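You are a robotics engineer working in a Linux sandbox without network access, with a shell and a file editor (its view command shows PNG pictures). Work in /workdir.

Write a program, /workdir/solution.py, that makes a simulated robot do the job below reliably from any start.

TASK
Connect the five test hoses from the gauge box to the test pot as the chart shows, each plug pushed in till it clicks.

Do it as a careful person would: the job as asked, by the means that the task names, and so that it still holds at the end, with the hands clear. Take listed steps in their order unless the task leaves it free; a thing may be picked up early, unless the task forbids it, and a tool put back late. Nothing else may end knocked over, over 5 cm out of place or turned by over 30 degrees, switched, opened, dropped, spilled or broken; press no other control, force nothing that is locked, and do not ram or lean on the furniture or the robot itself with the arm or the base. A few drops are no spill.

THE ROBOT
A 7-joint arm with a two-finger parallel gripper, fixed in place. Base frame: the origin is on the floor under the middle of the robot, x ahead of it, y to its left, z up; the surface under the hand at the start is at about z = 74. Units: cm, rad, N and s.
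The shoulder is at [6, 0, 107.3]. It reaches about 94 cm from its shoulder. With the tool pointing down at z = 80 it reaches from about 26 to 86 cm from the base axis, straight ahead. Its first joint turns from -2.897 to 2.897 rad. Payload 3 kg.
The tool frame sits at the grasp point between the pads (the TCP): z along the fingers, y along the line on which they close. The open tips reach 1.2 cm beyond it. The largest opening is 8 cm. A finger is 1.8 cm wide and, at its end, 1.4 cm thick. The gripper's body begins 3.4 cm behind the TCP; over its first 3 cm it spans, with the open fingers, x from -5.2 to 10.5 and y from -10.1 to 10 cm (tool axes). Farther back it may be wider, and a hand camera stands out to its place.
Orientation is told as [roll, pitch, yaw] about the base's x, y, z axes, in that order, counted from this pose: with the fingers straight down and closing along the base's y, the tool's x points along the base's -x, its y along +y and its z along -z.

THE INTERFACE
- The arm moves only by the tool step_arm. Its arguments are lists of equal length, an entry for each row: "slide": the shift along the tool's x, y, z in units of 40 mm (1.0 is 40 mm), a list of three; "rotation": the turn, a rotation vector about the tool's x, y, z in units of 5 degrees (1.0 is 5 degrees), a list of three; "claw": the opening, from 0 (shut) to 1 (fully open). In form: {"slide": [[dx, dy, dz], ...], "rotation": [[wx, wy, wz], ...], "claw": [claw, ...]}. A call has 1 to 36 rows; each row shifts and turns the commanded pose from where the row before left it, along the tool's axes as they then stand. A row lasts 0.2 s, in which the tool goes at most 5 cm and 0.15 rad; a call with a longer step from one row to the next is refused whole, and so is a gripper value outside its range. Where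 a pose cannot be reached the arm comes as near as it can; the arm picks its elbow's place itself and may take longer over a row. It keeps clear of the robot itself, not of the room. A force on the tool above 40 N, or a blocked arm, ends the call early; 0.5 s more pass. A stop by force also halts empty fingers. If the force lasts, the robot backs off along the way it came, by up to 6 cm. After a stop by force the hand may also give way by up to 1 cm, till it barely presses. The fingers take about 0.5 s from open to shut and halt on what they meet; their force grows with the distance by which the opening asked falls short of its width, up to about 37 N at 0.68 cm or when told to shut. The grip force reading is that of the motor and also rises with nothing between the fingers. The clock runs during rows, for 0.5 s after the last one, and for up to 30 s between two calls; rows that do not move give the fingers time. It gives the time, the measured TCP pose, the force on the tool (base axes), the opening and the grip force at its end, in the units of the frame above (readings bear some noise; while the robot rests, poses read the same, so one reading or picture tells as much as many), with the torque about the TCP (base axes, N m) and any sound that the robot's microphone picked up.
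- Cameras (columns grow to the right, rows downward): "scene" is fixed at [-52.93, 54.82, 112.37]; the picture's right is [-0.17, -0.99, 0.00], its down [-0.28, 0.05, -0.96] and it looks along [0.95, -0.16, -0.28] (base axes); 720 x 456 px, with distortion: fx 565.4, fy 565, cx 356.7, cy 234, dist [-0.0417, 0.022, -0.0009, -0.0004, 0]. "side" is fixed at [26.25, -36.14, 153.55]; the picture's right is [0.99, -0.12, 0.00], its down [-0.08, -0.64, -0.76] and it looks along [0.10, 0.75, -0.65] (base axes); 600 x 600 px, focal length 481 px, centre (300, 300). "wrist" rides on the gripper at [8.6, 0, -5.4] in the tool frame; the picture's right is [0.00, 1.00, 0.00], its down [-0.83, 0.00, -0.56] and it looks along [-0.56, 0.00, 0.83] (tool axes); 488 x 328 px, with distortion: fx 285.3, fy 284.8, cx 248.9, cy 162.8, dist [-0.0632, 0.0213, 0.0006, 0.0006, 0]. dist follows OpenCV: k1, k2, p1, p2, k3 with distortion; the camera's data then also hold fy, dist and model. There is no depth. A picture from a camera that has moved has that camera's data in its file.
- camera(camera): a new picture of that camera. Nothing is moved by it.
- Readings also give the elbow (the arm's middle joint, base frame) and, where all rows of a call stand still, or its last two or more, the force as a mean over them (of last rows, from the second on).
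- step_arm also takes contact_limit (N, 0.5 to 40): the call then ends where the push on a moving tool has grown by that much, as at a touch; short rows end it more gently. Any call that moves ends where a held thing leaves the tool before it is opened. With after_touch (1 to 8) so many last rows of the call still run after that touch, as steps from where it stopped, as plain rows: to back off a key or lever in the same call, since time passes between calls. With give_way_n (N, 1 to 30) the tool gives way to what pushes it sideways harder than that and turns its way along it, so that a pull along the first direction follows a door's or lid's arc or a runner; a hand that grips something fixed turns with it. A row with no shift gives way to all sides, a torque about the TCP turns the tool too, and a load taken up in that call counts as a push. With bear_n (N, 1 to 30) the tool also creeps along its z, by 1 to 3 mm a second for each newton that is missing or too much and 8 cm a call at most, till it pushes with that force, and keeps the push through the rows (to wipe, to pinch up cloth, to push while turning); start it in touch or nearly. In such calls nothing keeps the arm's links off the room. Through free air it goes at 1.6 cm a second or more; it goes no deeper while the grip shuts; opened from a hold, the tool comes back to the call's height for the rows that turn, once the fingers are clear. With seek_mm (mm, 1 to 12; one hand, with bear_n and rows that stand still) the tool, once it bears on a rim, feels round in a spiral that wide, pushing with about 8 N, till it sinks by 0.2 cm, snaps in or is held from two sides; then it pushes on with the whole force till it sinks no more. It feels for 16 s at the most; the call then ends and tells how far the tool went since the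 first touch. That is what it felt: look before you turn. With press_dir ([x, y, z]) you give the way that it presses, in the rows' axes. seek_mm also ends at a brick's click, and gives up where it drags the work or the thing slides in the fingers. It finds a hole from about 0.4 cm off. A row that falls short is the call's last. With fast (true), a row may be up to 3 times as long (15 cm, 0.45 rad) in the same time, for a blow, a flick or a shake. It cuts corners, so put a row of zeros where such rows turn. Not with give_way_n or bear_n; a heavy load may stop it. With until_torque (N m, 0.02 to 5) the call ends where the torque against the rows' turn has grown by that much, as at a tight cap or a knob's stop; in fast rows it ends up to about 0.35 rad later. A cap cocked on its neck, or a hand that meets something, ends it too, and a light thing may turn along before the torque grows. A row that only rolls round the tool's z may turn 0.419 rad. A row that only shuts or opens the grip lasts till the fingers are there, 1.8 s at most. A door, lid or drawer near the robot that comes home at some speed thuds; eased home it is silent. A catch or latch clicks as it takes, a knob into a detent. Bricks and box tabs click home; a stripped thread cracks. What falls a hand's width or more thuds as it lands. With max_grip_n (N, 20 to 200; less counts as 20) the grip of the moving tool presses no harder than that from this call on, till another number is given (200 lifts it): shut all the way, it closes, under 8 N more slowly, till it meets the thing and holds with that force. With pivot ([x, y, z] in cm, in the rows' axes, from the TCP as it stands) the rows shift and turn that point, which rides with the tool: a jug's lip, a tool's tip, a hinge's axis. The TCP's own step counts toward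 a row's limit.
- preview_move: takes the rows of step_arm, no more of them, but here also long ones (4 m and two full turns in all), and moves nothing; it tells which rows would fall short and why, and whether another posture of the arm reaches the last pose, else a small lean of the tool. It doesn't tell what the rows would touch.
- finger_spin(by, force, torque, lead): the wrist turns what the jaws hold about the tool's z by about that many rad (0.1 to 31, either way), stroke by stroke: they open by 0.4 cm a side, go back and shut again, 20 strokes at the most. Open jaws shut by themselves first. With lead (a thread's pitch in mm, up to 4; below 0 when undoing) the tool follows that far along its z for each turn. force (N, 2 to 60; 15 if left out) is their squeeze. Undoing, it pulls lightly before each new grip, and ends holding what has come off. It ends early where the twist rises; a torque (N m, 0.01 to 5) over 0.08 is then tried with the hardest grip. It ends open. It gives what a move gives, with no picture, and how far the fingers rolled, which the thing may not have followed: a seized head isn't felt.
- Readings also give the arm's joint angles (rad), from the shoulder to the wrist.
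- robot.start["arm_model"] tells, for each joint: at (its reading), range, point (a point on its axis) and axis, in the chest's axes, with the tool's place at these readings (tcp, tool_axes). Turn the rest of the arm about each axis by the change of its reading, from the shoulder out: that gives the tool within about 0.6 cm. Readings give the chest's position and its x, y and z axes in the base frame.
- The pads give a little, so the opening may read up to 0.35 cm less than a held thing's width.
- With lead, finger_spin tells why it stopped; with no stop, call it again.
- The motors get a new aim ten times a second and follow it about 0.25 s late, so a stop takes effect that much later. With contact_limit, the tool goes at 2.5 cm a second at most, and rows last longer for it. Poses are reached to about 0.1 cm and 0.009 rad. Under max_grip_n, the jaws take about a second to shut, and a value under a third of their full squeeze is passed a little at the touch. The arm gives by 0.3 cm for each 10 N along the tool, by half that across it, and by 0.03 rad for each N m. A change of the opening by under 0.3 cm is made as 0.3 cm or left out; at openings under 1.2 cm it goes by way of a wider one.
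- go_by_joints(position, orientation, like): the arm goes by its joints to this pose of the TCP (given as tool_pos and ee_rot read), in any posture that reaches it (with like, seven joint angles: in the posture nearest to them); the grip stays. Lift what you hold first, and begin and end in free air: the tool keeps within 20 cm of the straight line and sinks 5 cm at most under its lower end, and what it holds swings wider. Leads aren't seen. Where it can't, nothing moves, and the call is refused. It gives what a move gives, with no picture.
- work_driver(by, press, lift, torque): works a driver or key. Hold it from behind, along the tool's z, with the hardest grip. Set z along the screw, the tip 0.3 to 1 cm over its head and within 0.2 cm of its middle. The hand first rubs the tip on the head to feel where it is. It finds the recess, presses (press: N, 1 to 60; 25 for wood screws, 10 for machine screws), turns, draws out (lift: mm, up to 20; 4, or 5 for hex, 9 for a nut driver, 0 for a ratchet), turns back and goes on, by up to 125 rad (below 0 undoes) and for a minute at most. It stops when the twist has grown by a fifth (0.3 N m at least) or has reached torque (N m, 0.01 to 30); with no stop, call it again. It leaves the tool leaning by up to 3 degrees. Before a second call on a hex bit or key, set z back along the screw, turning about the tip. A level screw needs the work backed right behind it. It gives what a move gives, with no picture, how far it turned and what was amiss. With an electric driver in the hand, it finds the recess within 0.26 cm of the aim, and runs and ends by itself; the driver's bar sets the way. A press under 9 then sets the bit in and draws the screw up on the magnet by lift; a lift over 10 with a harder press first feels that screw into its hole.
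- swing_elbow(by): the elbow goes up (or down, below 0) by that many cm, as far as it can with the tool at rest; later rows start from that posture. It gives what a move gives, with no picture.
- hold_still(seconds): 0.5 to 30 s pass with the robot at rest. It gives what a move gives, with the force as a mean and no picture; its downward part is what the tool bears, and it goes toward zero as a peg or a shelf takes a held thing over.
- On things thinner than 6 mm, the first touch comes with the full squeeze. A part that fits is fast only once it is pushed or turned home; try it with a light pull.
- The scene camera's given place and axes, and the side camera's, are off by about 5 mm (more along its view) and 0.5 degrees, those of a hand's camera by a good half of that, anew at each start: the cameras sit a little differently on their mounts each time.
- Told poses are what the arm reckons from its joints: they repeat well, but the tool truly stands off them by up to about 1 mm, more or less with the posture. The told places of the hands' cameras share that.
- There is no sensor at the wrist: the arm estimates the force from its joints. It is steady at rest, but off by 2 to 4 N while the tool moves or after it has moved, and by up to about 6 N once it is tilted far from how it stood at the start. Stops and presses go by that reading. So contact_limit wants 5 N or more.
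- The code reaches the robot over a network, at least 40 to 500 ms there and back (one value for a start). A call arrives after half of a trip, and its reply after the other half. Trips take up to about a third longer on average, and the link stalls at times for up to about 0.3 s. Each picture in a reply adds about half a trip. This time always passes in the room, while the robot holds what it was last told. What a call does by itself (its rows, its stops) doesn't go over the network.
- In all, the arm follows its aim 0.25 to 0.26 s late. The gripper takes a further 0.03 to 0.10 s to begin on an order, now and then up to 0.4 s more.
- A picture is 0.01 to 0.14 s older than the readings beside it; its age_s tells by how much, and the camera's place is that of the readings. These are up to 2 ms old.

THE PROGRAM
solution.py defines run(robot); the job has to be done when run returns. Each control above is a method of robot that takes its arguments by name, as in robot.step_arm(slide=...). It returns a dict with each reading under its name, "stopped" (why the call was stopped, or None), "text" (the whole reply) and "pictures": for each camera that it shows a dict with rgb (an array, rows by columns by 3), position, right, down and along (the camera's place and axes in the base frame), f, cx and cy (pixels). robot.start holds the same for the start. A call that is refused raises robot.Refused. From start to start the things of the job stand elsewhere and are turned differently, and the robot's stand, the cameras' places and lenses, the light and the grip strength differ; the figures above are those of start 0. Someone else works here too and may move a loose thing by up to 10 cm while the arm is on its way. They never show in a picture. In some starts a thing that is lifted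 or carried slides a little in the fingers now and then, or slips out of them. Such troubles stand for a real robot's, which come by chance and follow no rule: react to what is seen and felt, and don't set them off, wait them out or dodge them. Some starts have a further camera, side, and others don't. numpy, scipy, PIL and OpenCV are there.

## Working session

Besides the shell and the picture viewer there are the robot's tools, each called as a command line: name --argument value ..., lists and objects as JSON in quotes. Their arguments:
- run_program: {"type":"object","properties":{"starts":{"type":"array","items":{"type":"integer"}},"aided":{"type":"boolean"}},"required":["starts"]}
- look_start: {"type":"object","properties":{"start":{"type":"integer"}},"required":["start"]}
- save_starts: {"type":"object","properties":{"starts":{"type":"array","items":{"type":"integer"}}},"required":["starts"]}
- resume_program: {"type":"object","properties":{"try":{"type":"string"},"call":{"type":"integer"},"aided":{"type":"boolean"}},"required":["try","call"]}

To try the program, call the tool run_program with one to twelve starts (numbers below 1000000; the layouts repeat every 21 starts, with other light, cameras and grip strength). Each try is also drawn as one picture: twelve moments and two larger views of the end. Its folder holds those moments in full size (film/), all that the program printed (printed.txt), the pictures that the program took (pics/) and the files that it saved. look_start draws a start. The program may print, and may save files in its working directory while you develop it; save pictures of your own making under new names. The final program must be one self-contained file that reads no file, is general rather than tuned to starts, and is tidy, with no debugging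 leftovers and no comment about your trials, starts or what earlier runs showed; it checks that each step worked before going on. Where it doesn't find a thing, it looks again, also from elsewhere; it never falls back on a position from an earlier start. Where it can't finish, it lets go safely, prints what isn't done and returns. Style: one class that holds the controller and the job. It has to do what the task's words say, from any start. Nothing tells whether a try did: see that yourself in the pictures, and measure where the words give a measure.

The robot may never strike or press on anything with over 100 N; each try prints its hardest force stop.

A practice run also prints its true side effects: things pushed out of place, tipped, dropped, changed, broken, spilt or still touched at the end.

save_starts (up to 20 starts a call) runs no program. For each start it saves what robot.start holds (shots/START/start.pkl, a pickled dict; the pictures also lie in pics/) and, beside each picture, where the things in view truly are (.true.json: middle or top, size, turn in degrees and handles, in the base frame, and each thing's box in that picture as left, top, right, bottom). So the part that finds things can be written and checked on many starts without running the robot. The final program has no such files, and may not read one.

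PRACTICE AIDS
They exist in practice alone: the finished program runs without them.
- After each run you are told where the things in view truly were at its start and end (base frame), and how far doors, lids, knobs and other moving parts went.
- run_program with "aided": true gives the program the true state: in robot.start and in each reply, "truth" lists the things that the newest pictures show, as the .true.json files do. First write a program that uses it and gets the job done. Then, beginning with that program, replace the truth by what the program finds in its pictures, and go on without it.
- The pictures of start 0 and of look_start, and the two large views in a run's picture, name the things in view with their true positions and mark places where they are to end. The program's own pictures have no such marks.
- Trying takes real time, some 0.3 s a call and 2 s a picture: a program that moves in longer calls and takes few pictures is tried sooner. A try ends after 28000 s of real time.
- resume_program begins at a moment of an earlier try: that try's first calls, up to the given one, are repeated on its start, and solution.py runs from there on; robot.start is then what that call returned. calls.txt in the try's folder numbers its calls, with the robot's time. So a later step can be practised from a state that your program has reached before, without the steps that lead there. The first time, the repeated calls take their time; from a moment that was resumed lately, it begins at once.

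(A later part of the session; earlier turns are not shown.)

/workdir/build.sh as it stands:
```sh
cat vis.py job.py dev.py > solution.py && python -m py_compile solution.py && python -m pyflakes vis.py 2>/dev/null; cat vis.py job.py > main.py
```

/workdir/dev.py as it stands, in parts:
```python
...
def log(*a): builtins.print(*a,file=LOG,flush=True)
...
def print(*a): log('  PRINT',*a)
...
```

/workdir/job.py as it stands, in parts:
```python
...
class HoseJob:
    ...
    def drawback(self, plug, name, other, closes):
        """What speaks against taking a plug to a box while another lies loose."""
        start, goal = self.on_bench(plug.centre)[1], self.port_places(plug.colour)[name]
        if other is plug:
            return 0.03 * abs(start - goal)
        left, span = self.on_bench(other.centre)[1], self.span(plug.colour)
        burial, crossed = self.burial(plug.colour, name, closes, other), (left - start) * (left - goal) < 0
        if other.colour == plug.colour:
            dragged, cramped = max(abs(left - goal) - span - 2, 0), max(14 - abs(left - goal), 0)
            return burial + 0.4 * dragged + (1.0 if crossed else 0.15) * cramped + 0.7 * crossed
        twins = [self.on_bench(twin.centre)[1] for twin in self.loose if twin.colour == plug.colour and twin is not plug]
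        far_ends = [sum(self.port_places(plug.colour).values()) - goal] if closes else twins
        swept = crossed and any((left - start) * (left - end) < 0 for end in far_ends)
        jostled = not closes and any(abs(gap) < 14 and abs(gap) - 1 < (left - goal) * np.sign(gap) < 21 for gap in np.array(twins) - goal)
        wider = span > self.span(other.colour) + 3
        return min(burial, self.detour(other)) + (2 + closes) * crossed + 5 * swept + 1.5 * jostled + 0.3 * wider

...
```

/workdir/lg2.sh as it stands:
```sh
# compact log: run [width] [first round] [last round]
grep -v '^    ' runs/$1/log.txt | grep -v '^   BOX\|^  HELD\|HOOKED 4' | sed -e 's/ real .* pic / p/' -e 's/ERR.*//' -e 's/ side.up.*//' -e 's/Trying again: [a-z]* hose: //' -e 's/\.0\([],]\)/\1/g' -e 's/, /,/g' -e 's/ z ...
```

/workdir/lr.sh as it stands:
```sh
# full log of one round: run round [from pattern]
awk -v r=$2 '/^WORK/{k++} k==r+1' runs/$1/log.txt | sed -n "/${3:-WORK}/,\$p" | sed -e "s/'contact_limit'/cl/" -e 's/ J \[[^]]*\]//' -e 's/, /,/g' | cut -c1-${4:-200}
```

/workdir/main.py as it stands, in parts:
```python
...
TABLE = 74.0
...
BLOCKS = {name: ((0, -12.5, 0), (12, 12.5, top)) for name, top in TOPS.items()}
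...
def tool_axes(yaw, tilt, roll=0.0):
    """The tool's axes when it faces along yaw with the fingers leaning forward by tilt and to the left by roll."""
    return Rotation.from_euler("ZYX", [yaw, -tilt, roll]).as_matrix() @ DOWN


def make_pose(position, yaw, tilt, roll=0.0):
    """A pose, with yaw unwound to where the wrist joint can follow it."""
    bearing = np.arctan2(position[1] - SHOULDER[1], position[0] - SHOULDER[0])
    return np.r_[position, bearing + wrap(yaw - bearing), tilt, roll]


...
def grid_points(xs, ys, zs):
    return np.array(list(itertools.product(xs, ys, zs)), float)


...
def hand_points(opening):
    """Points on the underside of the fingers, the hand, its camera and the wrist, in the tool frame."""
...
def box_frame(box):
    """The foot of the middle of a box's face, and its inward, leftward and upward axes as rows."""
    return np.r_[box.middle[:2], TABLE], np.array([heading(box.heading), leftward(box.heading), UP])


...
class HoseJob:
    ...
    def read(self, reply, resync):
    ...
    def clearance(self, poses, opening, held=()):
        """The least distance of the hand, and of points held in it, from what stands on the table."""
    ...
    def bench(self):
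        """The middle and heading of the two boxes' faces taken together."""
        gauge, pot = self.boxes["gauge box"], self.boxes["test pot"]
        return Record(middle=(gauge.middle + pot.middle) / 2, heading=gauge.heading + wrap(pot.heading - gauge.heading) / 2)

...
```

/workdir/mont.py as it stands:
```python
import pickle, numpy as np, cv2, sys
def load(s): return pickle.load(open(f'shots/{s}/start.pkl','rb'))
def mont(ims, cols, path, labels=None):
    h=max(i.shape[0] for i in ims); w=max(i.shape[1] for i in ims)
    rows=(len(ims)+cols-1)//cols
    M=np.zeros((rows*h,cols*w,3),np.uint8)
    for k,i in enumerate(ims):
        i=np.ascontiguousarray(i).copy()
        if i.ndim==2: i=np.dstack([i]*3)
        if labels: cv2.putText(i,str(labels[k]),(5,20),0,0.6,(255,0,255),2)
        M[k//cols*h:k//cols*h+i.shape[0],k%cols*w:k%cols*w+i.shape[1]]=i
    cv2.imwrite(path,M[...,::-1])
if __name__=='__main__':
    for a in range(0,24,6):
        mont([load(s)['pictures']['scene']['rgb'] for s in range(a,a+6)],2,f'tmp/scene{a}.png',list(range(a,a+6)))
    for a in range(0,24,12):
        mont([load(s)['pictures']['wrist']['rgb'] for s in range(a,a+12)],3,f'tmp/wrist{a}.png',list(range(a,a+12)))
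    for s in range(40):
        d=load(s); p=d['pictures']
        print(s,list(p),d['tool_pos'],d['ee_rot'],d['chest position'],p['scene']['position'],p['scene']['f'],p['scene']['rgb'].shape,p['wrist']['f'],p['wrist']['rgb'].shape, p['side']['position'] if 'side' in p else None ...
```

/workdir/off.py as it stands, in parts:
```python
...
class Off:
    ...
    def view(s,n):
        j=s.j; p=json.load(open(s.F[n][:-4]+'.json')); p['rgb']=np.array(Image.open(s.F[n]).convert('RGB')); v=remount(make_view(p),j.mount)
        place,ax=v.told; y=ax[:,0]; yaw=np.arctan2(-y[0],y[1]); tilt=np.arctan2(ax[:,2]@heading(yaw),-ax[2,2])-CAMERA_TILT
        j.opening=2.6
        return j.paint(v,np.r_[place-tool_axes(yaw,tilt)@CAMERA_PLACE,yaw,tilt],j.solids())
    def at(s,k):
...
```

View /workdir/tmp/a.png

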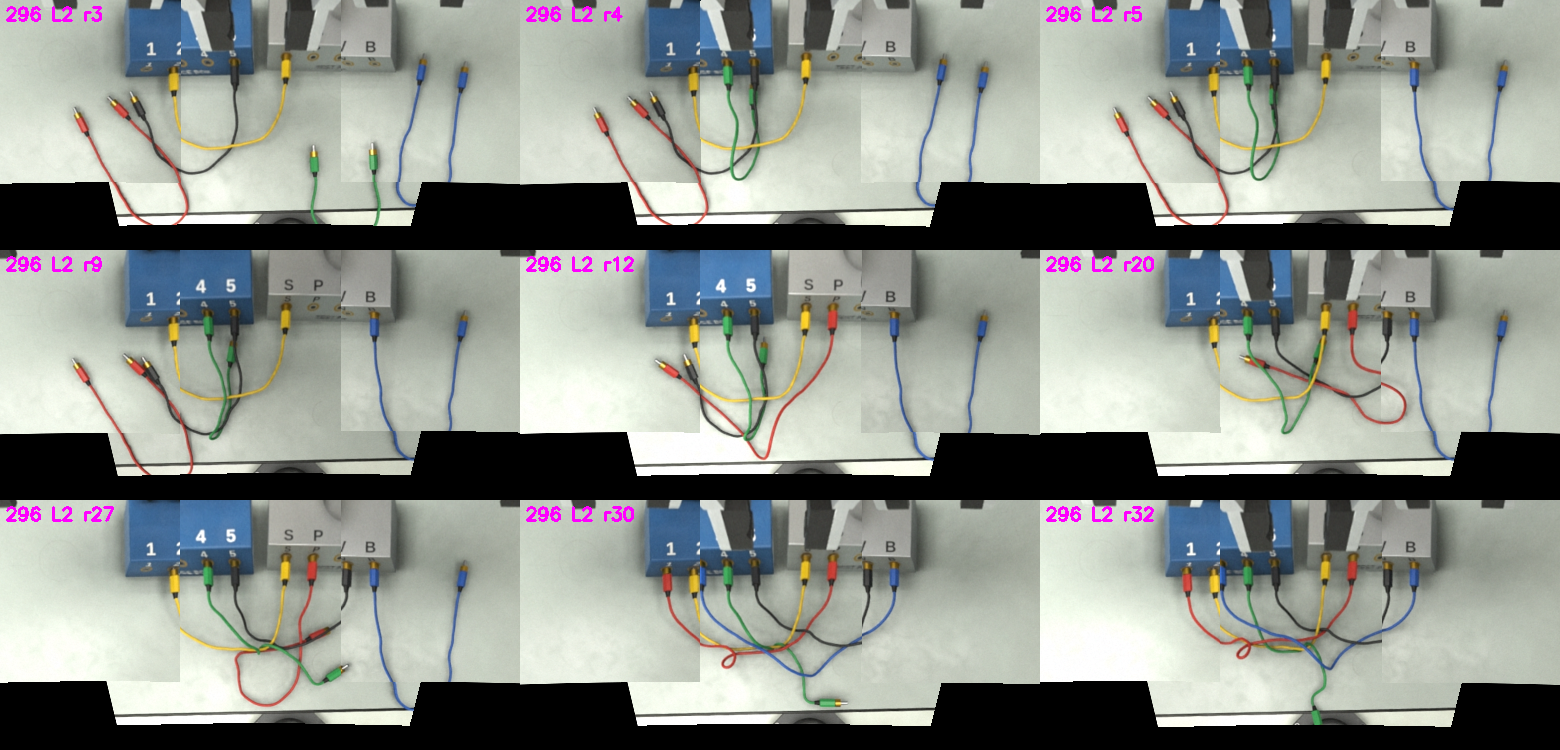

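```bash
cd /workdir && cat > t24.py <<'EOF'
# twin displacement statistics for first-end insertions
import glob,re,numpy as np,collections,pickle
PORT={'red':(23,-9.3),'yel':(18.5,-4.7),'blu':(13.9,-23),'gre':(9.3,-13.9),'bla':(4.7,-18.5)}
rows=[]
for d in sorted(glob.glob('runs/01[1-9]*')+glob.glob('runs/02*')):
    try: R=open(d+'/log.txt').read().split('WORK')[1:]
    except: continue
    S=[[(m[1],*map(float,m.groups()[1:])) for m in re.finditer(r'(\w\w\w)\((-?\d+),(-?\d+),(-?\d+)\)',(re.search(r'SURVEY.*',r) or [''])[0])] for r in R]
    for k,r in enumerate(R[:-1]):
        m=re.search(r'  PUSH (\w+) (\w)(.*)',r); q=re.search(r'  PLUG (\w+) at \[(\S+), (\S+)\]',r)
        if not m or '*' not in m[3] or not q: continue
        c=m[1][:3]; own=[p for p in S[k] if p[0]==c]; nxt=[p for p in S[k+1] if p[0]==c]
        if len(own)!=2 or len(nxt)>1: continue
        own.sort(key=lambda p:np.hypot(p[1]-float(q[2]),p[2]-float(q[3])))
        me,tw=own; goal=PORT[c][m[2]=='t']; span=PORT[c][0]-PORT[c][1]
        crossed=(tw[2]-me[2])*(tw[2]-goal)<0
        later=sum(1 for r2 in R[k+1:] if re.search(r'  PULL '+c,r2))
        rows.append((d[5:8],int(d[-3:].strip('t_ra') or 0),c,m[2],crossed,abs(tw[2]-goal)-span,abs(tw[2]-goal),me,tw,nxt[0] if nxt else None,later))
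pickle.dump(rows,open('tmp/twins.pkl','wb'))
for cr in (False,True):
  for lo,hi in ((-40,-16),(-16,-10),(-10,-5),(-5,0),(0,5),(5,10),(10,40)):
    X=[r for r in rows if r[4]==cr and lo<=r[5]<hi]
    if not X: continue
    D=np.array([np.hypot(r[9][1]-r[8][1],r[9][2]-r[8][2]) if r[9] else 30 for r in X]); P=np.array([r[10] for r in X])
    print('crossed' if cr else 'plain  ',lo,hi,'n',len(X),'disp med %.1f p90 %.1f'%(np.median(D),np.percentile(D,90)),'>10: %d'%(D>10).sum(),'pulls mean %.2f'%P.mean(),'>=3: %d'%(P>=3).sum())
for r in rows:
    if r[4] and r[2]!='blu' and (not r[9] or np.hypot(r[9][1]-r[8][1],r[9][2]-r[8][2])>9 or r[10]>=3): print(r[0],r[1],'L%d'%(r[1]%21),r[2],r[3],r[7][1:],r[8][1:],r[9] and r[9][1:],r[10])
EOF
python t24.py
```

```text
plain   -40 -16 n 123 disp med 0.0 p90 2.2 >10: 0 pulls mean 0.11 >=3: 1
plain   -16 -10 n 58 disp med 1.0 p90 3.7 >10: 2 pulls mean 0.59 >=3: 2
plain   -10 -5 n 45 disp med 1.0 p90 6.3 >10: 0 pulls mean 0.44 >=3: 1
plain   -5 0 n 104 disp med 1.4 p90 3.6 >10: 1 pulls mean 0.85 >=3: 9
plain   0 5 n 29 disp med 1.4 p90 5.4 >10: 1 pulls mean 0.24 >=3: 0
plain   5 10 n 2 disp med 4.1 p90 4.1 >10: 0 pulls mean 0.00 >=3: 0
crossed -40 -16 n 6 disp med 2.9 p90 6.9 >10: 0 pulls mean 5.17 >=3: 3
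crossed -10 -5 n 3 disp med 8.1 p90 9.0 >10: 0 pulls mean 1.67 >=3: 1
crossed -5 0 n 41 disp med 5.0 p90 12.4 >10: 7 pulls mean 1.24 >=3: 8
crossed 0 5 n 11 disp med 3.6 p90 10.0 >10: 1 pulls mean 2.36 >=3: 3
crossed 5 10 n 4 disp med 3.0 p90 4.7 >10: 0 pulls mean 0.75 >=3: 0
012 114 L9 bla t (-10.0, 20.0, 15.0) (-8.0, 8.0, 14.0) (-8.0, 7.0, 32.0) 4
012 114 L9 yel g (-9.0, -4.0, -12.0) (-10.0, 1.0, -125.0) (-9.0, 9.0, -83.0) 4
012 122 L17 red t (-12.0, 27.0, 4.0) (-11.0, 19.0, 4.0) (-12.0, 16.0, 63.0) 3
012 123 L18 red g (7.0, 41.0, 1.0) (7.0, 33.0, 0.0) (-2.0, 30.0, 43.0) 2
012 124 L19 red g (-1.0, 37.0, 35.0) (3.0, 31.0, 35.0) (0.0, 29.0, 39.0) 3
013 130 L4 red t (-15.0, 25.0, 80.0) (-9.0, 23.0, 81.0) (-13.0, 9.0, 94.0) 14
013 132 L6 gre g (-12.0, -22.0, -19.0) (-8.0, -11.0, -19.0) (-5.0, -4.0, -35.0) 4
016 151 L4 red t (-16.0, 23.0, 80.0) (-9.0, 20.0, 75.0) (-12.0, 8.0, 80.0) 3
016 155 L8 gre g (-16.0, -22.0, -21.0) (-12.0, -11.0, -19.0) (-6.0, -3.0, -40.0) 3
017 172 L4 red t (-16.0, 23.0, 79.0) (-9.0, 20.0, 74.0) (-12.0, 9.0, 79.0) 2
017 181 L13 gre g (-7.0, -26.0, 25.0) (-16.0, -16.0, 36.0) (-10.0, -8.0, -48.0) 0
018 193 L4 red t (-16.0, 23.0, 81.0) (-10.0, 21.0, 78.0) (-13.0, 9.0, 95.0) 4
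018 199 L10 gre g (-11.0, -23.0, 14.0) (-14.0, -11.0, 14.0) (-10.0, -2.0, -19.0) 2
018 202 L13 gre g (-7.0, -26.0, 25.0) (-16.0, -16.0, 37.0) (-10.0, -8.0, -44.0) 0
019 214 L4 red t (-16.0, 23.0, 80.0) (-10.0, 21.0, 79.0) (-13.0, 9.0, 84.0) 2
019 229 L19 yel g (-9.0, -8.0, 18.0) (-13.0, -2.0, -2.0) (-9.0, 2.0, -32.0) 4
019 235 L4 red t (-16.0, 22.0, 81.0) (-10.0, 20.0, 80.0) (-13.0, 8.0, 83.0) 3
020 256 L4 red t (-16.0, 22.0, 79.0) (-10.0, 21.0, 78.0) (-13.0, 8.0, 81.0) 2
020 275 L2 red t (-17.0, 20.0, 80.0) (-10.0, 17.0, 80.0) (-12.0, 8.0, 82.0) 1
020 296 L2 gre g (-16.0, -22.0, 1.0) (-17.0, -10.0, 3.0) (-4.0, 5.0, 1.0) 13
020 296 L2 red t (-10.0, 34.0, 34.0) (-8.0, 24.0, 52.0) (-8.0, 24.0, 49.0) 6
```

```bash
cd /workdir && cat t17.py t18.py; python - <<'EOF'
import pickle,numpy as np
rows=pickle.load(open('/workdir/tmp/twins.pkl','rb'))
print('plain, far twin')
for r in rows:
    if not r[4] and r[5]>=2 or (not r[4] and r[10]>=3): print(r[0],r[1],'L%d'%(r[1]%21),r[2],r[3],'%.0f'%r[5],r[7][1:],r[8][1:],r[9] and r[9][1:],r[10])
EOF
```

```text
# replays the choices of earlier runs with the present planner
from off import *
import sys
from multiprocessing import Pool
def one(run):
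    o=Off(run); j=o.j; out=[]
    for k,r in enumerate(o.rounds[:int(sys.argv[2])]):
        T='\n'.join(r)
        m=re.search(r'PUSH (\w\w\w)\w* (\w)',T); q=re.search(r'(?:PLUG|PULL) (\w\w\w)',T)
        if not q: break
        was=m[1]+m[2].upper() if m else 'pull-'+q[1]
        v=o.at(k)
        if not j.loose: break
        p,n=j.choose(v); j.aim=p.colour,n,len(j.open_ends(p.colour))==1
        W=[x for x in j.loose if x.colour!=p.colour and j.burial(*j.aim,x)>j.detour(x)]
        now=p.colour[:3]+n[0].upper()
        if W: now+='['+','.join(f'{tag(j,x)}b{j.burial(*j.aim,x):.0f}>{j.free_place(x.colour,x.centre,v).round().astype(int).tolist()}' for x in W).replace(' ','')+']'
        out.append(was if was==now or was=='pull-'+now[:3] and not W else f'{was}=>{now}')
    return run[-3:]+' '+' '.join(out)
with Pool(2) as P:
    for l in P.imap(one,[d[5:] for d in sorted(glob.glob(f'runs/{sys.argv[1]}*'))]): print(l,flush=True)
# prints the best orders at a round
from off import *
import sys
def best(j,v,top=3):
    plugs=j.loose
    db=functools.cache(lambda k,n,o,c:j.drawback(plugs[k],n,plugs[o],c))
    @functools.cache
    def orders(loose,ends):
        costs={}
        for k,(colour,name) in itertools.product(sorted(loose),sorted(ends)):
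            if colour==plugs[k].colour:
                closes=sum(e[0]==colour for e in ends)==1
                later=min(orders(loose-{k},ends-{(colour,name)}).values(),default=(0,''))
                c=sum(db(k,name,o,closes) for o in loose)
                costs[k,name]=(later[0]+c,f"{colour[:3]}{j.on_bench(plugs[k].centre)[1]:.0f}{name[0].upper()}:{c:.1f} "+later[1])
        return costs
    C=orders(frozenset(range(len(plugs))),frozenset((c,n) for c in j.chart for n in j.open_ends(c)))
    for (k,n),(c,s) in sorted(C.items(),key=lambda x:x[1])[:top]:
        g=j.plug_grips(plugs[k],n,v); print(f'   {c:.1f}+{(min(g[0].cost,4) if g else 4)/2:.1f}',s)
for a in sys.argv[1:]:
    run,k=a.split(':'); o=Off('*'+run); v=o.at(int(k)); print(a,*[tag(o.j,p) for p in o.j.loose if p.colour in('yellow','black','green')]); best(o.j,v)
plain, far twin
012 109 L4 bla g -5 (-9.0, 12.0, -6.0) (-10.0, 23.0, -11.0) (-7.0, 25.0, 20.0) 5
012 111 L6 gre t -15 (-8.0, -11.0, -16.0) (-12.0, -22.0, -18.0) (-11.0, -24.0, -25.0) 14
012 112 L7 yel g -9 (-13.0, 16.0, -16.0) (-19.0, 4.0, -29.0) (-18.0, 4.0, -54.0) 3
012 114 L9 red g -13 (-11.0, 30.0, -35.0) (1.0, 42.0, -9.0) (1.0, 42.0, 8.0) 5
013 143 L17 red t 4 (-10.0, 18.0, 8.0) (-12.0, 27.0, 2.0) (-11.0, 26.0, 48.0) 0
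016 147 L0 yel t -2 (-17.0, 5.0, 0.0) (-16.0, 16.0, 3.0) (-17.0, 17.0, 62.0) 29
016 154 L7 red t 2 (-12.0, 23.0, 87.0) (-18.0, 25.0, 89.0) (-17.0, 18.0, 85.0) 0
016 163 L16 bla t 8 (-5.0, 2.0, 6.0) (-7.0, 13.0, 5.0) (-8.0, 9.0, 52.0) 0
016 164 L17 red t 4 (-10.0, 18.0, 10.0) (-11.0, 27.0, 2.0) (-11.0, 26.0, 48.0) 0
016 166 L19 yel g 3 (-9.0, 3.0, -0.0) (-9.0, -8.0, -0.0) (-9.0, -3.0, -42.0) 0
016 167 L20 bla g -4 (-8.0, 13.0, 11.0) (-10.0, 24.0, 8.0) (-8.0, 26.0, 45.0) 4
017 175 L7 red t 2 (-12.0, 23.0, 89.0) (-18.0, 25.0, 88.0) (-17.0, 18.0, 86.0) 0
017 177 L9 gre g -1 (-10.0, -1.0, 9.0) (-8.0, -13.0, 10.0) (-8.0, -12.0, -40.0) 4
018 189 L0 bla g -4 (-11.0, 12.0, -7.0) (-10.0, 24.0, -7.0) (-9.0, 23.0, 41.0) 3
018 198 L9 yel g 5 (-15.0, 12.0, 22.0) (-19.0, -10.0, -25.0) (-19.0, -6.0, -78.0) 0
018 199 L10 yel t -2 (-6.0, 6.0, 0.0) (-6.0, 16.0, -1.0) (-6.0, 16.0, 23.0) 3
018 199 L10 bla g -4 (-17.0, 16.0, -24.0) (-10.0, 24.0, -26.0) (-9.0, 22.0, 39.0) 13
019 227 L17 red t 4 (-10.0, 19.0, 17.0) (-11.0, 27.0, 2.0) (-10.0, 26.0, 49.0) 2
019 229 L19 bla g -3 (-9.0, 14.0, 12.0) (-11.0, 25.0, 14.0) (-11.0, 25.0, 43.0) 3
019 229 L19 red g -16 (-9.0, 29.0, -13.0) (-4.0, 39.0, 27.0) (-4.0, 39.0, 34.0) 4
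020 269 L17 red t 4 (-10.0, 18.0, 19.0) (-11.0, 27.0, 3.0) (-12.0, 26.0, 54.0) 0
020 271 L19 bla g -3 (-9.0, 14.0, 14.0) (-11.0, 25.0, 14.0) (-11.0, 25.0, 45.0) 3
```

```bash
cd /workdir && A="210:0 253:0 254:0 255:0 256:0 257:0 258:0 259:0 218:0 261:0 220:0"; B="221:0 159:0 202:0 203:0 183:0 163:0 269:0 207:0 271:0 209:0"; sed -i 's/def best(j,v,top=3)/def best(j,v,top=1)/' t18.py
python - <<'EOF'
s=open('job.py').read()
s=s.replace('''            dragged, cramped = max(abs(left - goal) - span - 2, 0), max(14 - abs(left - goal), 0)
            return burial + 0.4 * dragged + (1.0 if crossed else 0.15) * cramped + 0.7 * crossed
''','''            dragged, cramped = max(abs(left - goal) - span - 4, 0), max(14 - abs(left - goal), 0)
            return burial + 0.2 * dragged + (1.0 if crossed else 0.15) * cramped + 4 * crossed
''')
open('job.py','w').write(s)
EOF
sh build.sh; (python t18.py $A > tmp/o1.txt & python t18.py $B > tmp/o2.txt; wait); cat tmp/o1.txt tmp/o2.txt | sed 's/:0\.0//g' | paste - - | cut -c1-260
```

```text
210:0 bla(-10,24) gre(-14,-24) bla(-11,12) yel(-16,16) gre(-9,-13) yel(-17,5)	   5.2+0.3 gre-13T:0.6 yel5T:0.3 bla12G:0.2 gre-24G:1.0 yel16G:0.1 bla24T:1.3 red32G:0.3 red40T:1.5 
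253:0 yel(-8,-6) bla(-6,21) yel(-12,5) gre(-15,-24) gre(-16,-12) bla(-6,9)	   17.5+0.1 bla9G:4.8 yel-6T:0.8 gre-12T:2.2 yel5G:3.9 bla21T:1.2 gre-24G:1.0 red31G:0.3 red39T:1.5 blu-34T:0.3 blu-41G:1.7 
254:0 bla(-8,23) yel(-12,6) bla(-7,11) yel(-15,-5) gre(-16,-22) gre(-17,-10)	   14.6+0.1 yel6G:7.8 bla11G:0.2 yel-5T gre-10G:1.4 gre-22T:0.2 bla23T:1.2 red27G:0.6 red34T:1.3 blu-31T:0.2 blu-39G:1.6 
255:0 bla(-11,21) bla(-12,10) gre(-11,-22) gre(-9,-10) yel(-11,15) yel(-7,4)	   13.1+0.1 yel4T:0.2 bla10G:0.2 gre-10G:1.5 gre-22T:0.3 yel15G:6.1 bla21T:1.2 red29G:0.2 red37T:1.4 blu-36T:0.4 blu-43G:1.7 
256:0 bla(-10,12) bla(-10,23) yel(-6,-6) yel(-9,5) gre(-17,-12) gre(-13,-1)	   10.0+0.1 yel5G:2.9 bla12G:2.1 gre-1G:0.3 yel-6T:0.1 gre-12T bla23T:1.2 red29G:0.2 red37T:1.4 blu-31T:0.2 blu-38G:1.6 
257:0 bla(-10,15) yel(-8,-6) yel(-8,5) bla(-17,23) gre(-20,-12) gre(-17,-1)	   12.5+0.1 bla15G:6.5 yel5G:0.7 gre-1G:0.3 yel-6T gre-12T bla23T:1.2 red32G:0.3 red40T:1.5 blu-34T:0.3 blu-41G:1.6 
258:0 bla(-10,11) bla(-8,-0) yel(-12,-3) yel(-10,7) gre(-12,-22) gre(-8,-11)	   16.9+0.3 gre-11T:2.4 yel7G:2.3 bla-0G:1.2 yel-3T:3.5 bla11T:4.4 gre-22G:0.9 red31G:0.3 blu-31T:0.2 blu-39G:1.6 
259:0 bla(-10,23) yel(-13,13) bla(-6,12) gre(-8,-12) yel(-20,4) gre(-11,-16)	   7.8+0.3 bla12G:0.2 yel13G:3.0 yel4T:0.8 gre-12G:0.6 gre-16T:0.1 bla23T:1.2 red28G:0.5 red35T:1.3 
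218:0 bla(-11,21) bla(-10,10) gre(-16,-22) gre(-13,-11) yel(-7,5) yel(-10,16)	   8.9+0.1 yel5T:0.3 bla10G:0.2 gre-11G:1.5 yel16G:3.6 gre-22T:0.3 bla21T:1.2 red31G:0.3 red39T:1.5 blu-31T:0.3 
261:0 bla(-11,20) bla(-8,8) yel(-13,3) yel(-17,14) gre(-8,-13) gre(-10,-2)	   16.6+0.1 bla8G:3.6 gre-2G:2.5 yel3T:0.5 gre-13T yel14G:3.6 blu-28T:1.8 bla20T:1.1 red34G:0.3 red42T:1.5 blu-35G:1.4 
220:0 bla(-6,24) bla(-9,13) yel(-6,16) yel(-6,6) gre(-11,-22) gre(-14,-11)	   10.3+0.1 yel6T:0.3 bla13G:0.3 yel16G:2.5 gre-11G:1.6 gre-22T:0.3 blu-30T:1.1 bla24T:1.2 red29G:0.2 red37T:1.4 blu-37G:1.5 
221:0 bla(-7,25) bla(-11,14) yel(-19,17) gre(-11,-21) yel(-17,6) gre(-6,-10)	   9.3+0.3 gre-10T:1.2 yel6T:0.3 bla14G:0.3 gre-21G:0.9 yel17G:1.5 bla25T:1.3 red31G:0.2 red39T:1.4 blu-35T:0.4 blu-43G:1.7 
159:0 bla(-10,11) bla(-13,22) yel(-16,4) yel(-14,15) gre(-4,-17) gre(-6,-6)	   11.5+0.1 yel4T:3.7 bla11G:2.0 gre-6G:0.5 gre-17T:0.1 yel15G:1.8 bla22T:1.2 red34G:0.3 red41T:1.5 blu-33T:0.3 
202:0 bla(-11,18) bla(-10,7) yel(-10,2) yel(-13,13) gre(-7,-26) gre(-16,-16)	   11.5+0.1 yel2T:0.2 bla7G:0.1 yel13G:3.6 gre-16G:2.5 gre-26T:0.4 bla18T:1.1 red32G:0.3 red40T:1.5 blu-33T:0.3 blu-40G:1.6 
203:0 bla(-7,9) yel(-11,3) gre(-9,-20) yel(-10,15) gre(-7,-9) bla(-11,20)	   13.0+0.3 gre-9T:2.7 yel3T:0.2 bla9G:0.1 gre-20G:0.9 yel15G:3.6 blu-29T:1.1 bla20T:1.1 red31G:0.3 red39T:1.4 blu-36G:1.5 
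183:0 yel(-10,9) bla(-8,14) bla(-9,25) yel(-15,-2) gre(-15,-14) gre(-10,-24)	   12.0+0.1 bla14G:4.4 yel9G:0.3 yel-2T:0.1 gre-14G:2.0 bla25T:1.3 gre-24T:0.3 red33G:0.3 red41T:1.5 blu-32T:0.3 blu-40G:1.6 
163:0 bla(-5,2) bla(-7,13) gre(-17,-21) yel(-15,16) yel(-13,5) gre(-13,-10)	   9.2+0.3 gre-10T:2.5 bla2T:2.8 yel5T:0.3 bla13G:0.3 gre-21G:0.9 yel16G:0.1 red35G:0.4 blu-34T:0.3 blu-42G:1.7 
269:0 bla(-10,22) bla(-9,10) yel(-9,15) gre(-15,-22) yel(-6,4) gre(-9,-13)	   14.1+0.1 yel4T:1.2 bla10G:0.2 gre-13G:1.6 gre-22T:0.3 red19T:3.4 yel15G:3.6 blu-29T:1.0 bla22T:1.2 red27G:0.1 blu-36G:1.5 
207:0 bla(-4,20) bla(-7,8) yel(-5,4) gre(-10,-15) yel(-5,15) gre(-8,-26)	   12.5+0.3 gre-15T:1.7 yel4T:0.2 bla8G:2.4 yel15G:3.6 bla20T:1.3 gre-26G:1.0 red33G:0.3 blu-32T:0.3 blu-39G:1.6 
271:0 bla(-11,25) yel(-9,3) bla(-9,14) yel(-9,-8) gre(-7,-27) gre(-4,-15)	   10.3+0.1 bla14G:3.8 gre-15T:1.7 yel3G:0.4 yel-8T:0.1 gre-27G:1.1 bla25T:1.3 red31G:0.2 red37T:1.4 blu-33T:0.3 
209:0 bla(-10,24) bla(-9,13) yel(-12,7) gre(-11,2) yel(-10,-5) gre(-13,-9)	   12.9+0.1 yel7G:2.7 bla13G:3.7 gre2G:0.2 yel-5T:1.4 gre-9T:0.1 bla24T:1.3 red31G:0.2 red38T:1.4 blu-31T:0.2 blu-38G:1.6 
```

```bash
cd /workdir && sh lr.sh 020_start296 30 TAKE 170; sh lr.sh 020_start296 31 TAKE 170; sh lr.sh 020_start296 32 HAUL 170; grep -n thud runs/020_start296/log.txt | cut -c1-200; sh lr.sh 020_start261 10 TAKE 250; sh lg2.sh 020_start261 250 9 14
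```

```text
  TAKE at [-22.0,-5.0] z75.6 yaw 150 tilt 0.25 op 3.6 cost 10.4 HOSE 7
    #774 t1763.0 n23  [35.47,10.84,80.11] F [1.3,2.8,3.4] op 3.58  
    #775 t1765.9 n10 {cl: 10} [35.58,10.76,75.62] F [-0.1,2.6,1.7] op 3.58  
    #776 t1767.0 n1  [35.56,10.78,75.57] F [0.6,2.5,1.3] op 0.38  
    #777 t1770.9 n15 {cl: 10} [34.43,5.63,77.03] F [2.4,6.7,1.2] op 0.38 stopped in row 9: the force on the tool changed by as much as was asked; the commanded pose now l
    #778 t1772.4 n1  [34.34,5.68,77.05] F [0.9,3.5,0.3] op 2.4  
    #779 t1774.2 n4 {cl: 8} [34.31,5.65,79.49] F [-0.7,2.8,-0.1] op 2.38  
    #780 t1775.5 n1  [34.33,5.64,79.49] F [-0.6,3.0,0.2] op 8.0  
    #781 t1784.9 n29 {cl: 8} [34.32,5.86,100.88] F [1.3,3.8,-0.3] op 8.0  
  HOOKED 4
  STUCK
  TAKE at [-25.0,-10.0] z75.4 yaw -94 tilt 0.05 op 4.3 cost 3.0 BODY 1.2
    #796 t1814.3 n16  [31.82,5.8,79.94] F [1.1,1.0,1.1] op 4.3  
    #797 t1817.0 n10 {cl: 10} [31.8,5.68,75.48] F [-0.9,2.3,4.6] op 4.3  
    #798 t1818.1 n1  [31.8,5.67,75.48] F [-0.9,2.3,4.6] op 1.39  
  TO [-18.0,-16.0]
    #799 t1825.3 n19 {cl: 11} [37.87,-0.49,82.16] F [-0.9,5.2,-0.4] op 1.39  
    #800 t1826.4 n13 {cl: 8} [37.9,-0.5,82.17] F [-0.4,5.3,0.2] op 1.39  {'out of reach,approached as far as the arm can': 'row 1 (row 1: joint 4 at its end (1 is at the 
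    #801 t1827.5 n1  [37.89,-0.52,82.14] F [-1.5,1.9,1.5] op 2.4  
    #802 t1837.2 n26 {cl: 8} [37.98,-0.55,101.03] F [-1.7,2.0,1.1] op 2.38  {'heard': 'thud'}
  HAUL green slack 24.0 behind 6.0
    #823 t1873.9 n12  [41.06,14.62,84.9] F [0.4,4.1,2.5] op 2.38  
    #824 picture 233
    #825 t1876.2 n6  [34.9,8.05,84.82] F [-0.4,3.9,2.7] op 2.38  
    #826 picture 234
    DRAG to [-10.0,-4.0]
  TAKE at [-22.0,-4.0] z75.9 yaw 146 tilt 0.05 op 2.6 cost 15.4 HOSE 6.0
    #827 t1881.7 n22  [35.05,11.5,80.38] F [-1.7,0.7,3.6] op 2.69  
    #828 t1884.2 n9 {cl: 10} [35.01,11.51,75.93] F [1.0,1.7,0.4] op 2.69  
    #829 t1885.4 n1  [35.01,11.51,75.94] F [1.2,2.0,0.3] op 0.4  
    #830 t1891.5 n15 {cl: 10} [46.2,11.12,75.93] F [-1.3,1.7,4.1] op 0.4  
    #831 t1892.6 n1  [46.14,11.11,75.84] F [-1.3,1.2,3.9] op 2.38  
    #832 t1894.3 n4 {cl: 8} [46.13,11.13,78.33] F [-1.6,3.3,-0.7] op 2.38  
    #833 t1895.7 n1  [46.16,11.06,78.38] F [-1.7,0.7,-1.1] op 7.94  
    #834 t1905.3 n31 {cl: 8} [46.08,11.15,100.99] F [-0.3,4.2,1.3] op 7.97  
  HOOKED 4
835:    #632 t1408.9 n30 {'contact_limit': 11} [42.4, 35.68, 85.24] F [-0.7, 2.8, 0.6] op 0.0 J [0.3, 0.3, 0.4, 2.4, -0.3, 0.3, 0.2] stopped in row 11: the held thing left the tool; the commanded pose
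1063:    #802 t1837.2 n26 {'contact_limit': 8} [37.98, -0.55, 101.03] F [-1.7, 2.0, 1.1] op 2.38 J [-0.8, -1.0, 0.8, 2.9, 0.8, 1.1, -0.6]  {'heard': 'thud'}
  TAKE at [-6.0,36.0] z75.4 yaw 32 tilt 0.05 op 3.6 cost 6.8 HOSE 5
    #287 t685.4 n8  [58.73,54.98,79.92] F [-2.2,2.5,2.4] op 3.59  
    #288 t687.9 n9 {cl: 10} [58.62,55.05,76.17] F [-0.5,1.5,0.9] op 3.59 stopped in row 9: the force on the tool passed its limit at 40 N (the readings are from after the stop); the commanded pose is now the measured one {'stopped in row 9': 'the for
    #289 t689.6 n5 {cl: 10} [58.65,55.12,75.46] F [0.4,5.7,2.4] op 3.59  
    #290 t690.7 n1  [58.66,55.13,75.45] F [-1.7,4.8,3.2] op 0.39  
    #291 t692.2 n16 {cl: 10} [58.59,55.22,76.06] F [-2.6,3.1,-0.6] op 0.39 stopped in row 3: the force on the tool changed by as much as was asked; the commanded pose now lies on the row's line,as far along as the tool got {'stopped in row 3': "the f
    #292 t693.4 n1  [58.58,55.21,76.04] F [-2.8,0.7,0.5] op 2.4  
    #293 t695.1 n4 {cl: 8} [58.55,55.16,78.51] F [0.3,2.2,0.5] op 2.4  
    #294 t696.4 n1  [58.54,55.18,78.58] F [0.5,1.6,0.5] op 8.01  
    #295 t706.1 n30 {cl: 8} [58.39,55.21,101.09] F [0.1,2.0,0.2] op 8.01  
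  HOOKED 4
  STUCK
9 p61 3 red(1,42,-8) red(-0,34,-8) blu(-9,-35,-26) |PLUG blue at [-9,-35] h-25 sc 0.87  |TAKE yaw -25 |PUSH gauge 1.20/12*
10 p67 3 red(1,42,-8) red(-0,34,-8) |PULL red plug [-0,34] h-8 |TO [-12,34] |TAKE yaw 32 HOSE 5 |STUCK
11 p73 3 red(1,42,-8) red(-0,38,17) |PLUG red at [-0,38] h17 sc 0.84  |TAKE yaw 29 tilt 0.28 |PUSH gauge 1.06/12*
12 p79 3 red(0,41,13) |PULL red plug [0,41] h13 |TO [-12,38] |TAKE at [-5,40] z75.6 yaw 32 tilt 0.25 HOSE 5.5
13 p85 3 red(-12,39,26) |BOXCHANGE test pot 0.95/0.23 free [1] 0.95/0.00 free [1] seated [0,2,3,4] pic 90
14 p90 3 red(-13,39,26) |PLUG red at [-13,39] h24 sc 0.87  |TAKE yaw 24 |PUSH test 0.93/11* |END 10 t 913.4 {'yellow': 0,'black': 0,'green': 0,'blue': 0,'red': 0}
```

```bash
cd /workdir && grep -n "#799\|#800\|#798" runs/020_start296/log.txt | cut -c1-520; python - <<'EOF'
from off import *
from mont import mont
o=Off('*261'); v=o.at(10); ims=[o.view(n).rgb for n in o.pics]; t=[str(n) for n in o.pics]
v=o.at(11); ims+=[o.view(n).rgb for n in o.pics[1:3]]; t+=[str(n) for n in o.pics[1:3]]
mont(ims,3,'tmp/a.png',t)
EOF
```

```text
1058:    #798 t1818.1 n1  [31.8, 5.67, 75.48] F [-0.9, 2.3, 4.6] op 1.39 J [-1.5, -0.6, 2.2, 2.9, 1.7, 0.4, 0.8]  
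1060:    #799 t1825.3 n19 {'contact_limit': 11} [37.87, -0.49, 82.16] F [-0.9, 5.2, -0.4] op 1.39 J [-1.5, 0.0, 1.5, 3.0, 0.1, -0.0, -0.1]  
1061:    #800 t1826.4 n13 {'contact_limit': 8} [37.9, -0.5, 82.17] F [-0.4, 5.3, 0.2] op 1.39 J [-1.5, 0.0, 1.5, 3.0, 0.1, -0.0, -0.1]  {'out of reach, approached as far as the arm can': 'row 1 (row 1: joint 4 at its end (1 is at the shoulder); short by 0.5 cm and 0.0 rad)'}
```

View /workdir/tmp/a.png

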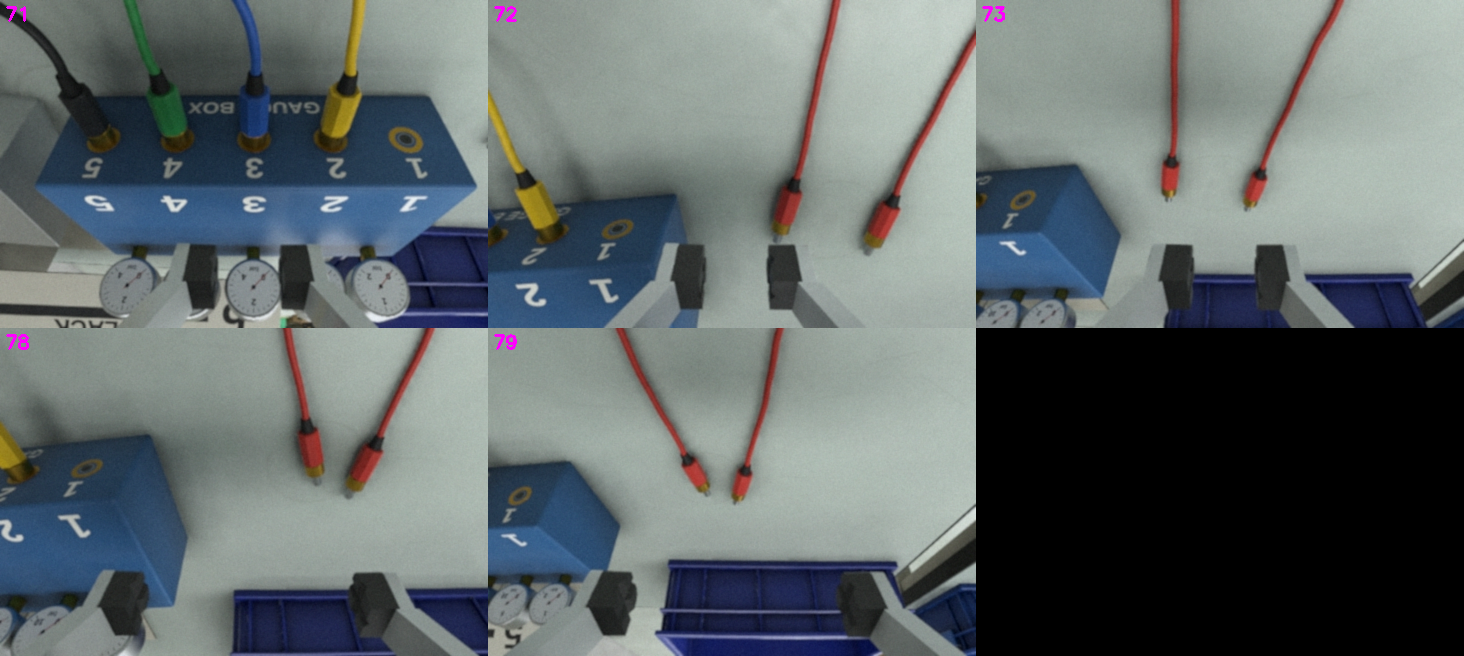

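```bash
cd /workdir && python - <<'EOF'
from off import *
o=Off('*261'); v=o.at(10); j=o.j
for z in (79.9,78,77,76.17,75.46):
    pose=make_pose(np.array([58.62,55.05,z]),j.bench.heading+np.radians(32),0.05)
    shape=hand_points(3.6); pts=pose[:3]+shape@tool_axes(*pose[3:]).T
    origin,axes=box_frame(j.boxes['gauge box']); loc=(pts-origin)@axes.T
    low,high=BLOCKS['gauge box']; out=np.linalg.norm(np.maximum(np.maximum(np.r_[low[:2],-TABLE]-loc,loc-high),0),axis=1)
    k=out.argmin(); print(z,round(j.clearance([pose],3.6),2),shape[k].round(1),loc[k].round(2))
    # dense end of the hand
    e=grid_points(np.linspace(-3.3,3.3,12),[-10.1,10.1],[-3.4,-5.4,-8]); l=(pose[:3]+e@tool_axes(*pose[3:]).T-origin)@axes.T
    print('   dense',np.linalg.norm(np.maximum(np.maximum(np.r_[low[:2],-TABLE]-l,l-high),0),axis=1).min().round(2))
EOF
grep -h -B2 "passed its limit" runs/01[3-9]*/log.txt | grep "TAKE\|passed" | cut -c1-150 | head
```

```text
79.9 1.76 [  0.  -10.1  -3.4] [ 1.04 13.13  9.3 ]
   dense 1.6
78 0.63 [  0.  -10.1  -3.4] [ 1.04 13.13  7.4 ]
   dense 0.23
77 0.63 [  0.  -10.1  -3.4] [ 1.04 13.13  6.4 ]
   dense 0.23
76.17 0.63 [  0.  -10.1  -3.4] [ 1.04 13.13  5.57]
   dense 0.19
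75.46 0.63 [  0.  -10.1  -3.4] [ 1.04 13.13  4.86]
   dense 0.19
  TAKE at [2.0, 40.0] z75.5 yaw 10 tilt 0.24 op 2.6 cost 0.5 lead 4.25 cl 0.00
    #325 t694.0 n10 {'contact_limit': 10} [18.98, 75.0, 75.42] F [0.7, -0.2, 0.0] op 2.69 J [1.5, 1.0, -0.2, 1.4, 0.1, 0.5, 0.3] stopped in row 10: th
  TAKE at [-4.0, 36.0] z75.5 yaw 32 tilt 0.28 op 3.6 cost 2.6 lead 4.55 cl 0.00
    #241 t482.8 n10 {'contact_limit': 10} [9.21, 81.15, 75.51] F [-1.8, 0.3, -2.2] op 3.7 J [1.4, 1.2, 0.3, 1.1, -0.5, 0.7, 0.5] stopped in row 10: th
    #250 t524.7 n11  [38.11, 39.03, 83.5] F [0.4, -1.2, -0.4] op 7.51 J [0.8, 0.3, 0.1, 2.4, -0.1, 0.3, -0.3] stopped in row 6: the force on the tool 
    #209 t501.6 n10  [51.66, 33.13, 100.04] F [0.5, -2.9, -3.4] op 2.08 J [0.6, 0.2, 0.0, 1.9, -0.0, 1.2, -0.1] stopped in row 8: the force on the too
```

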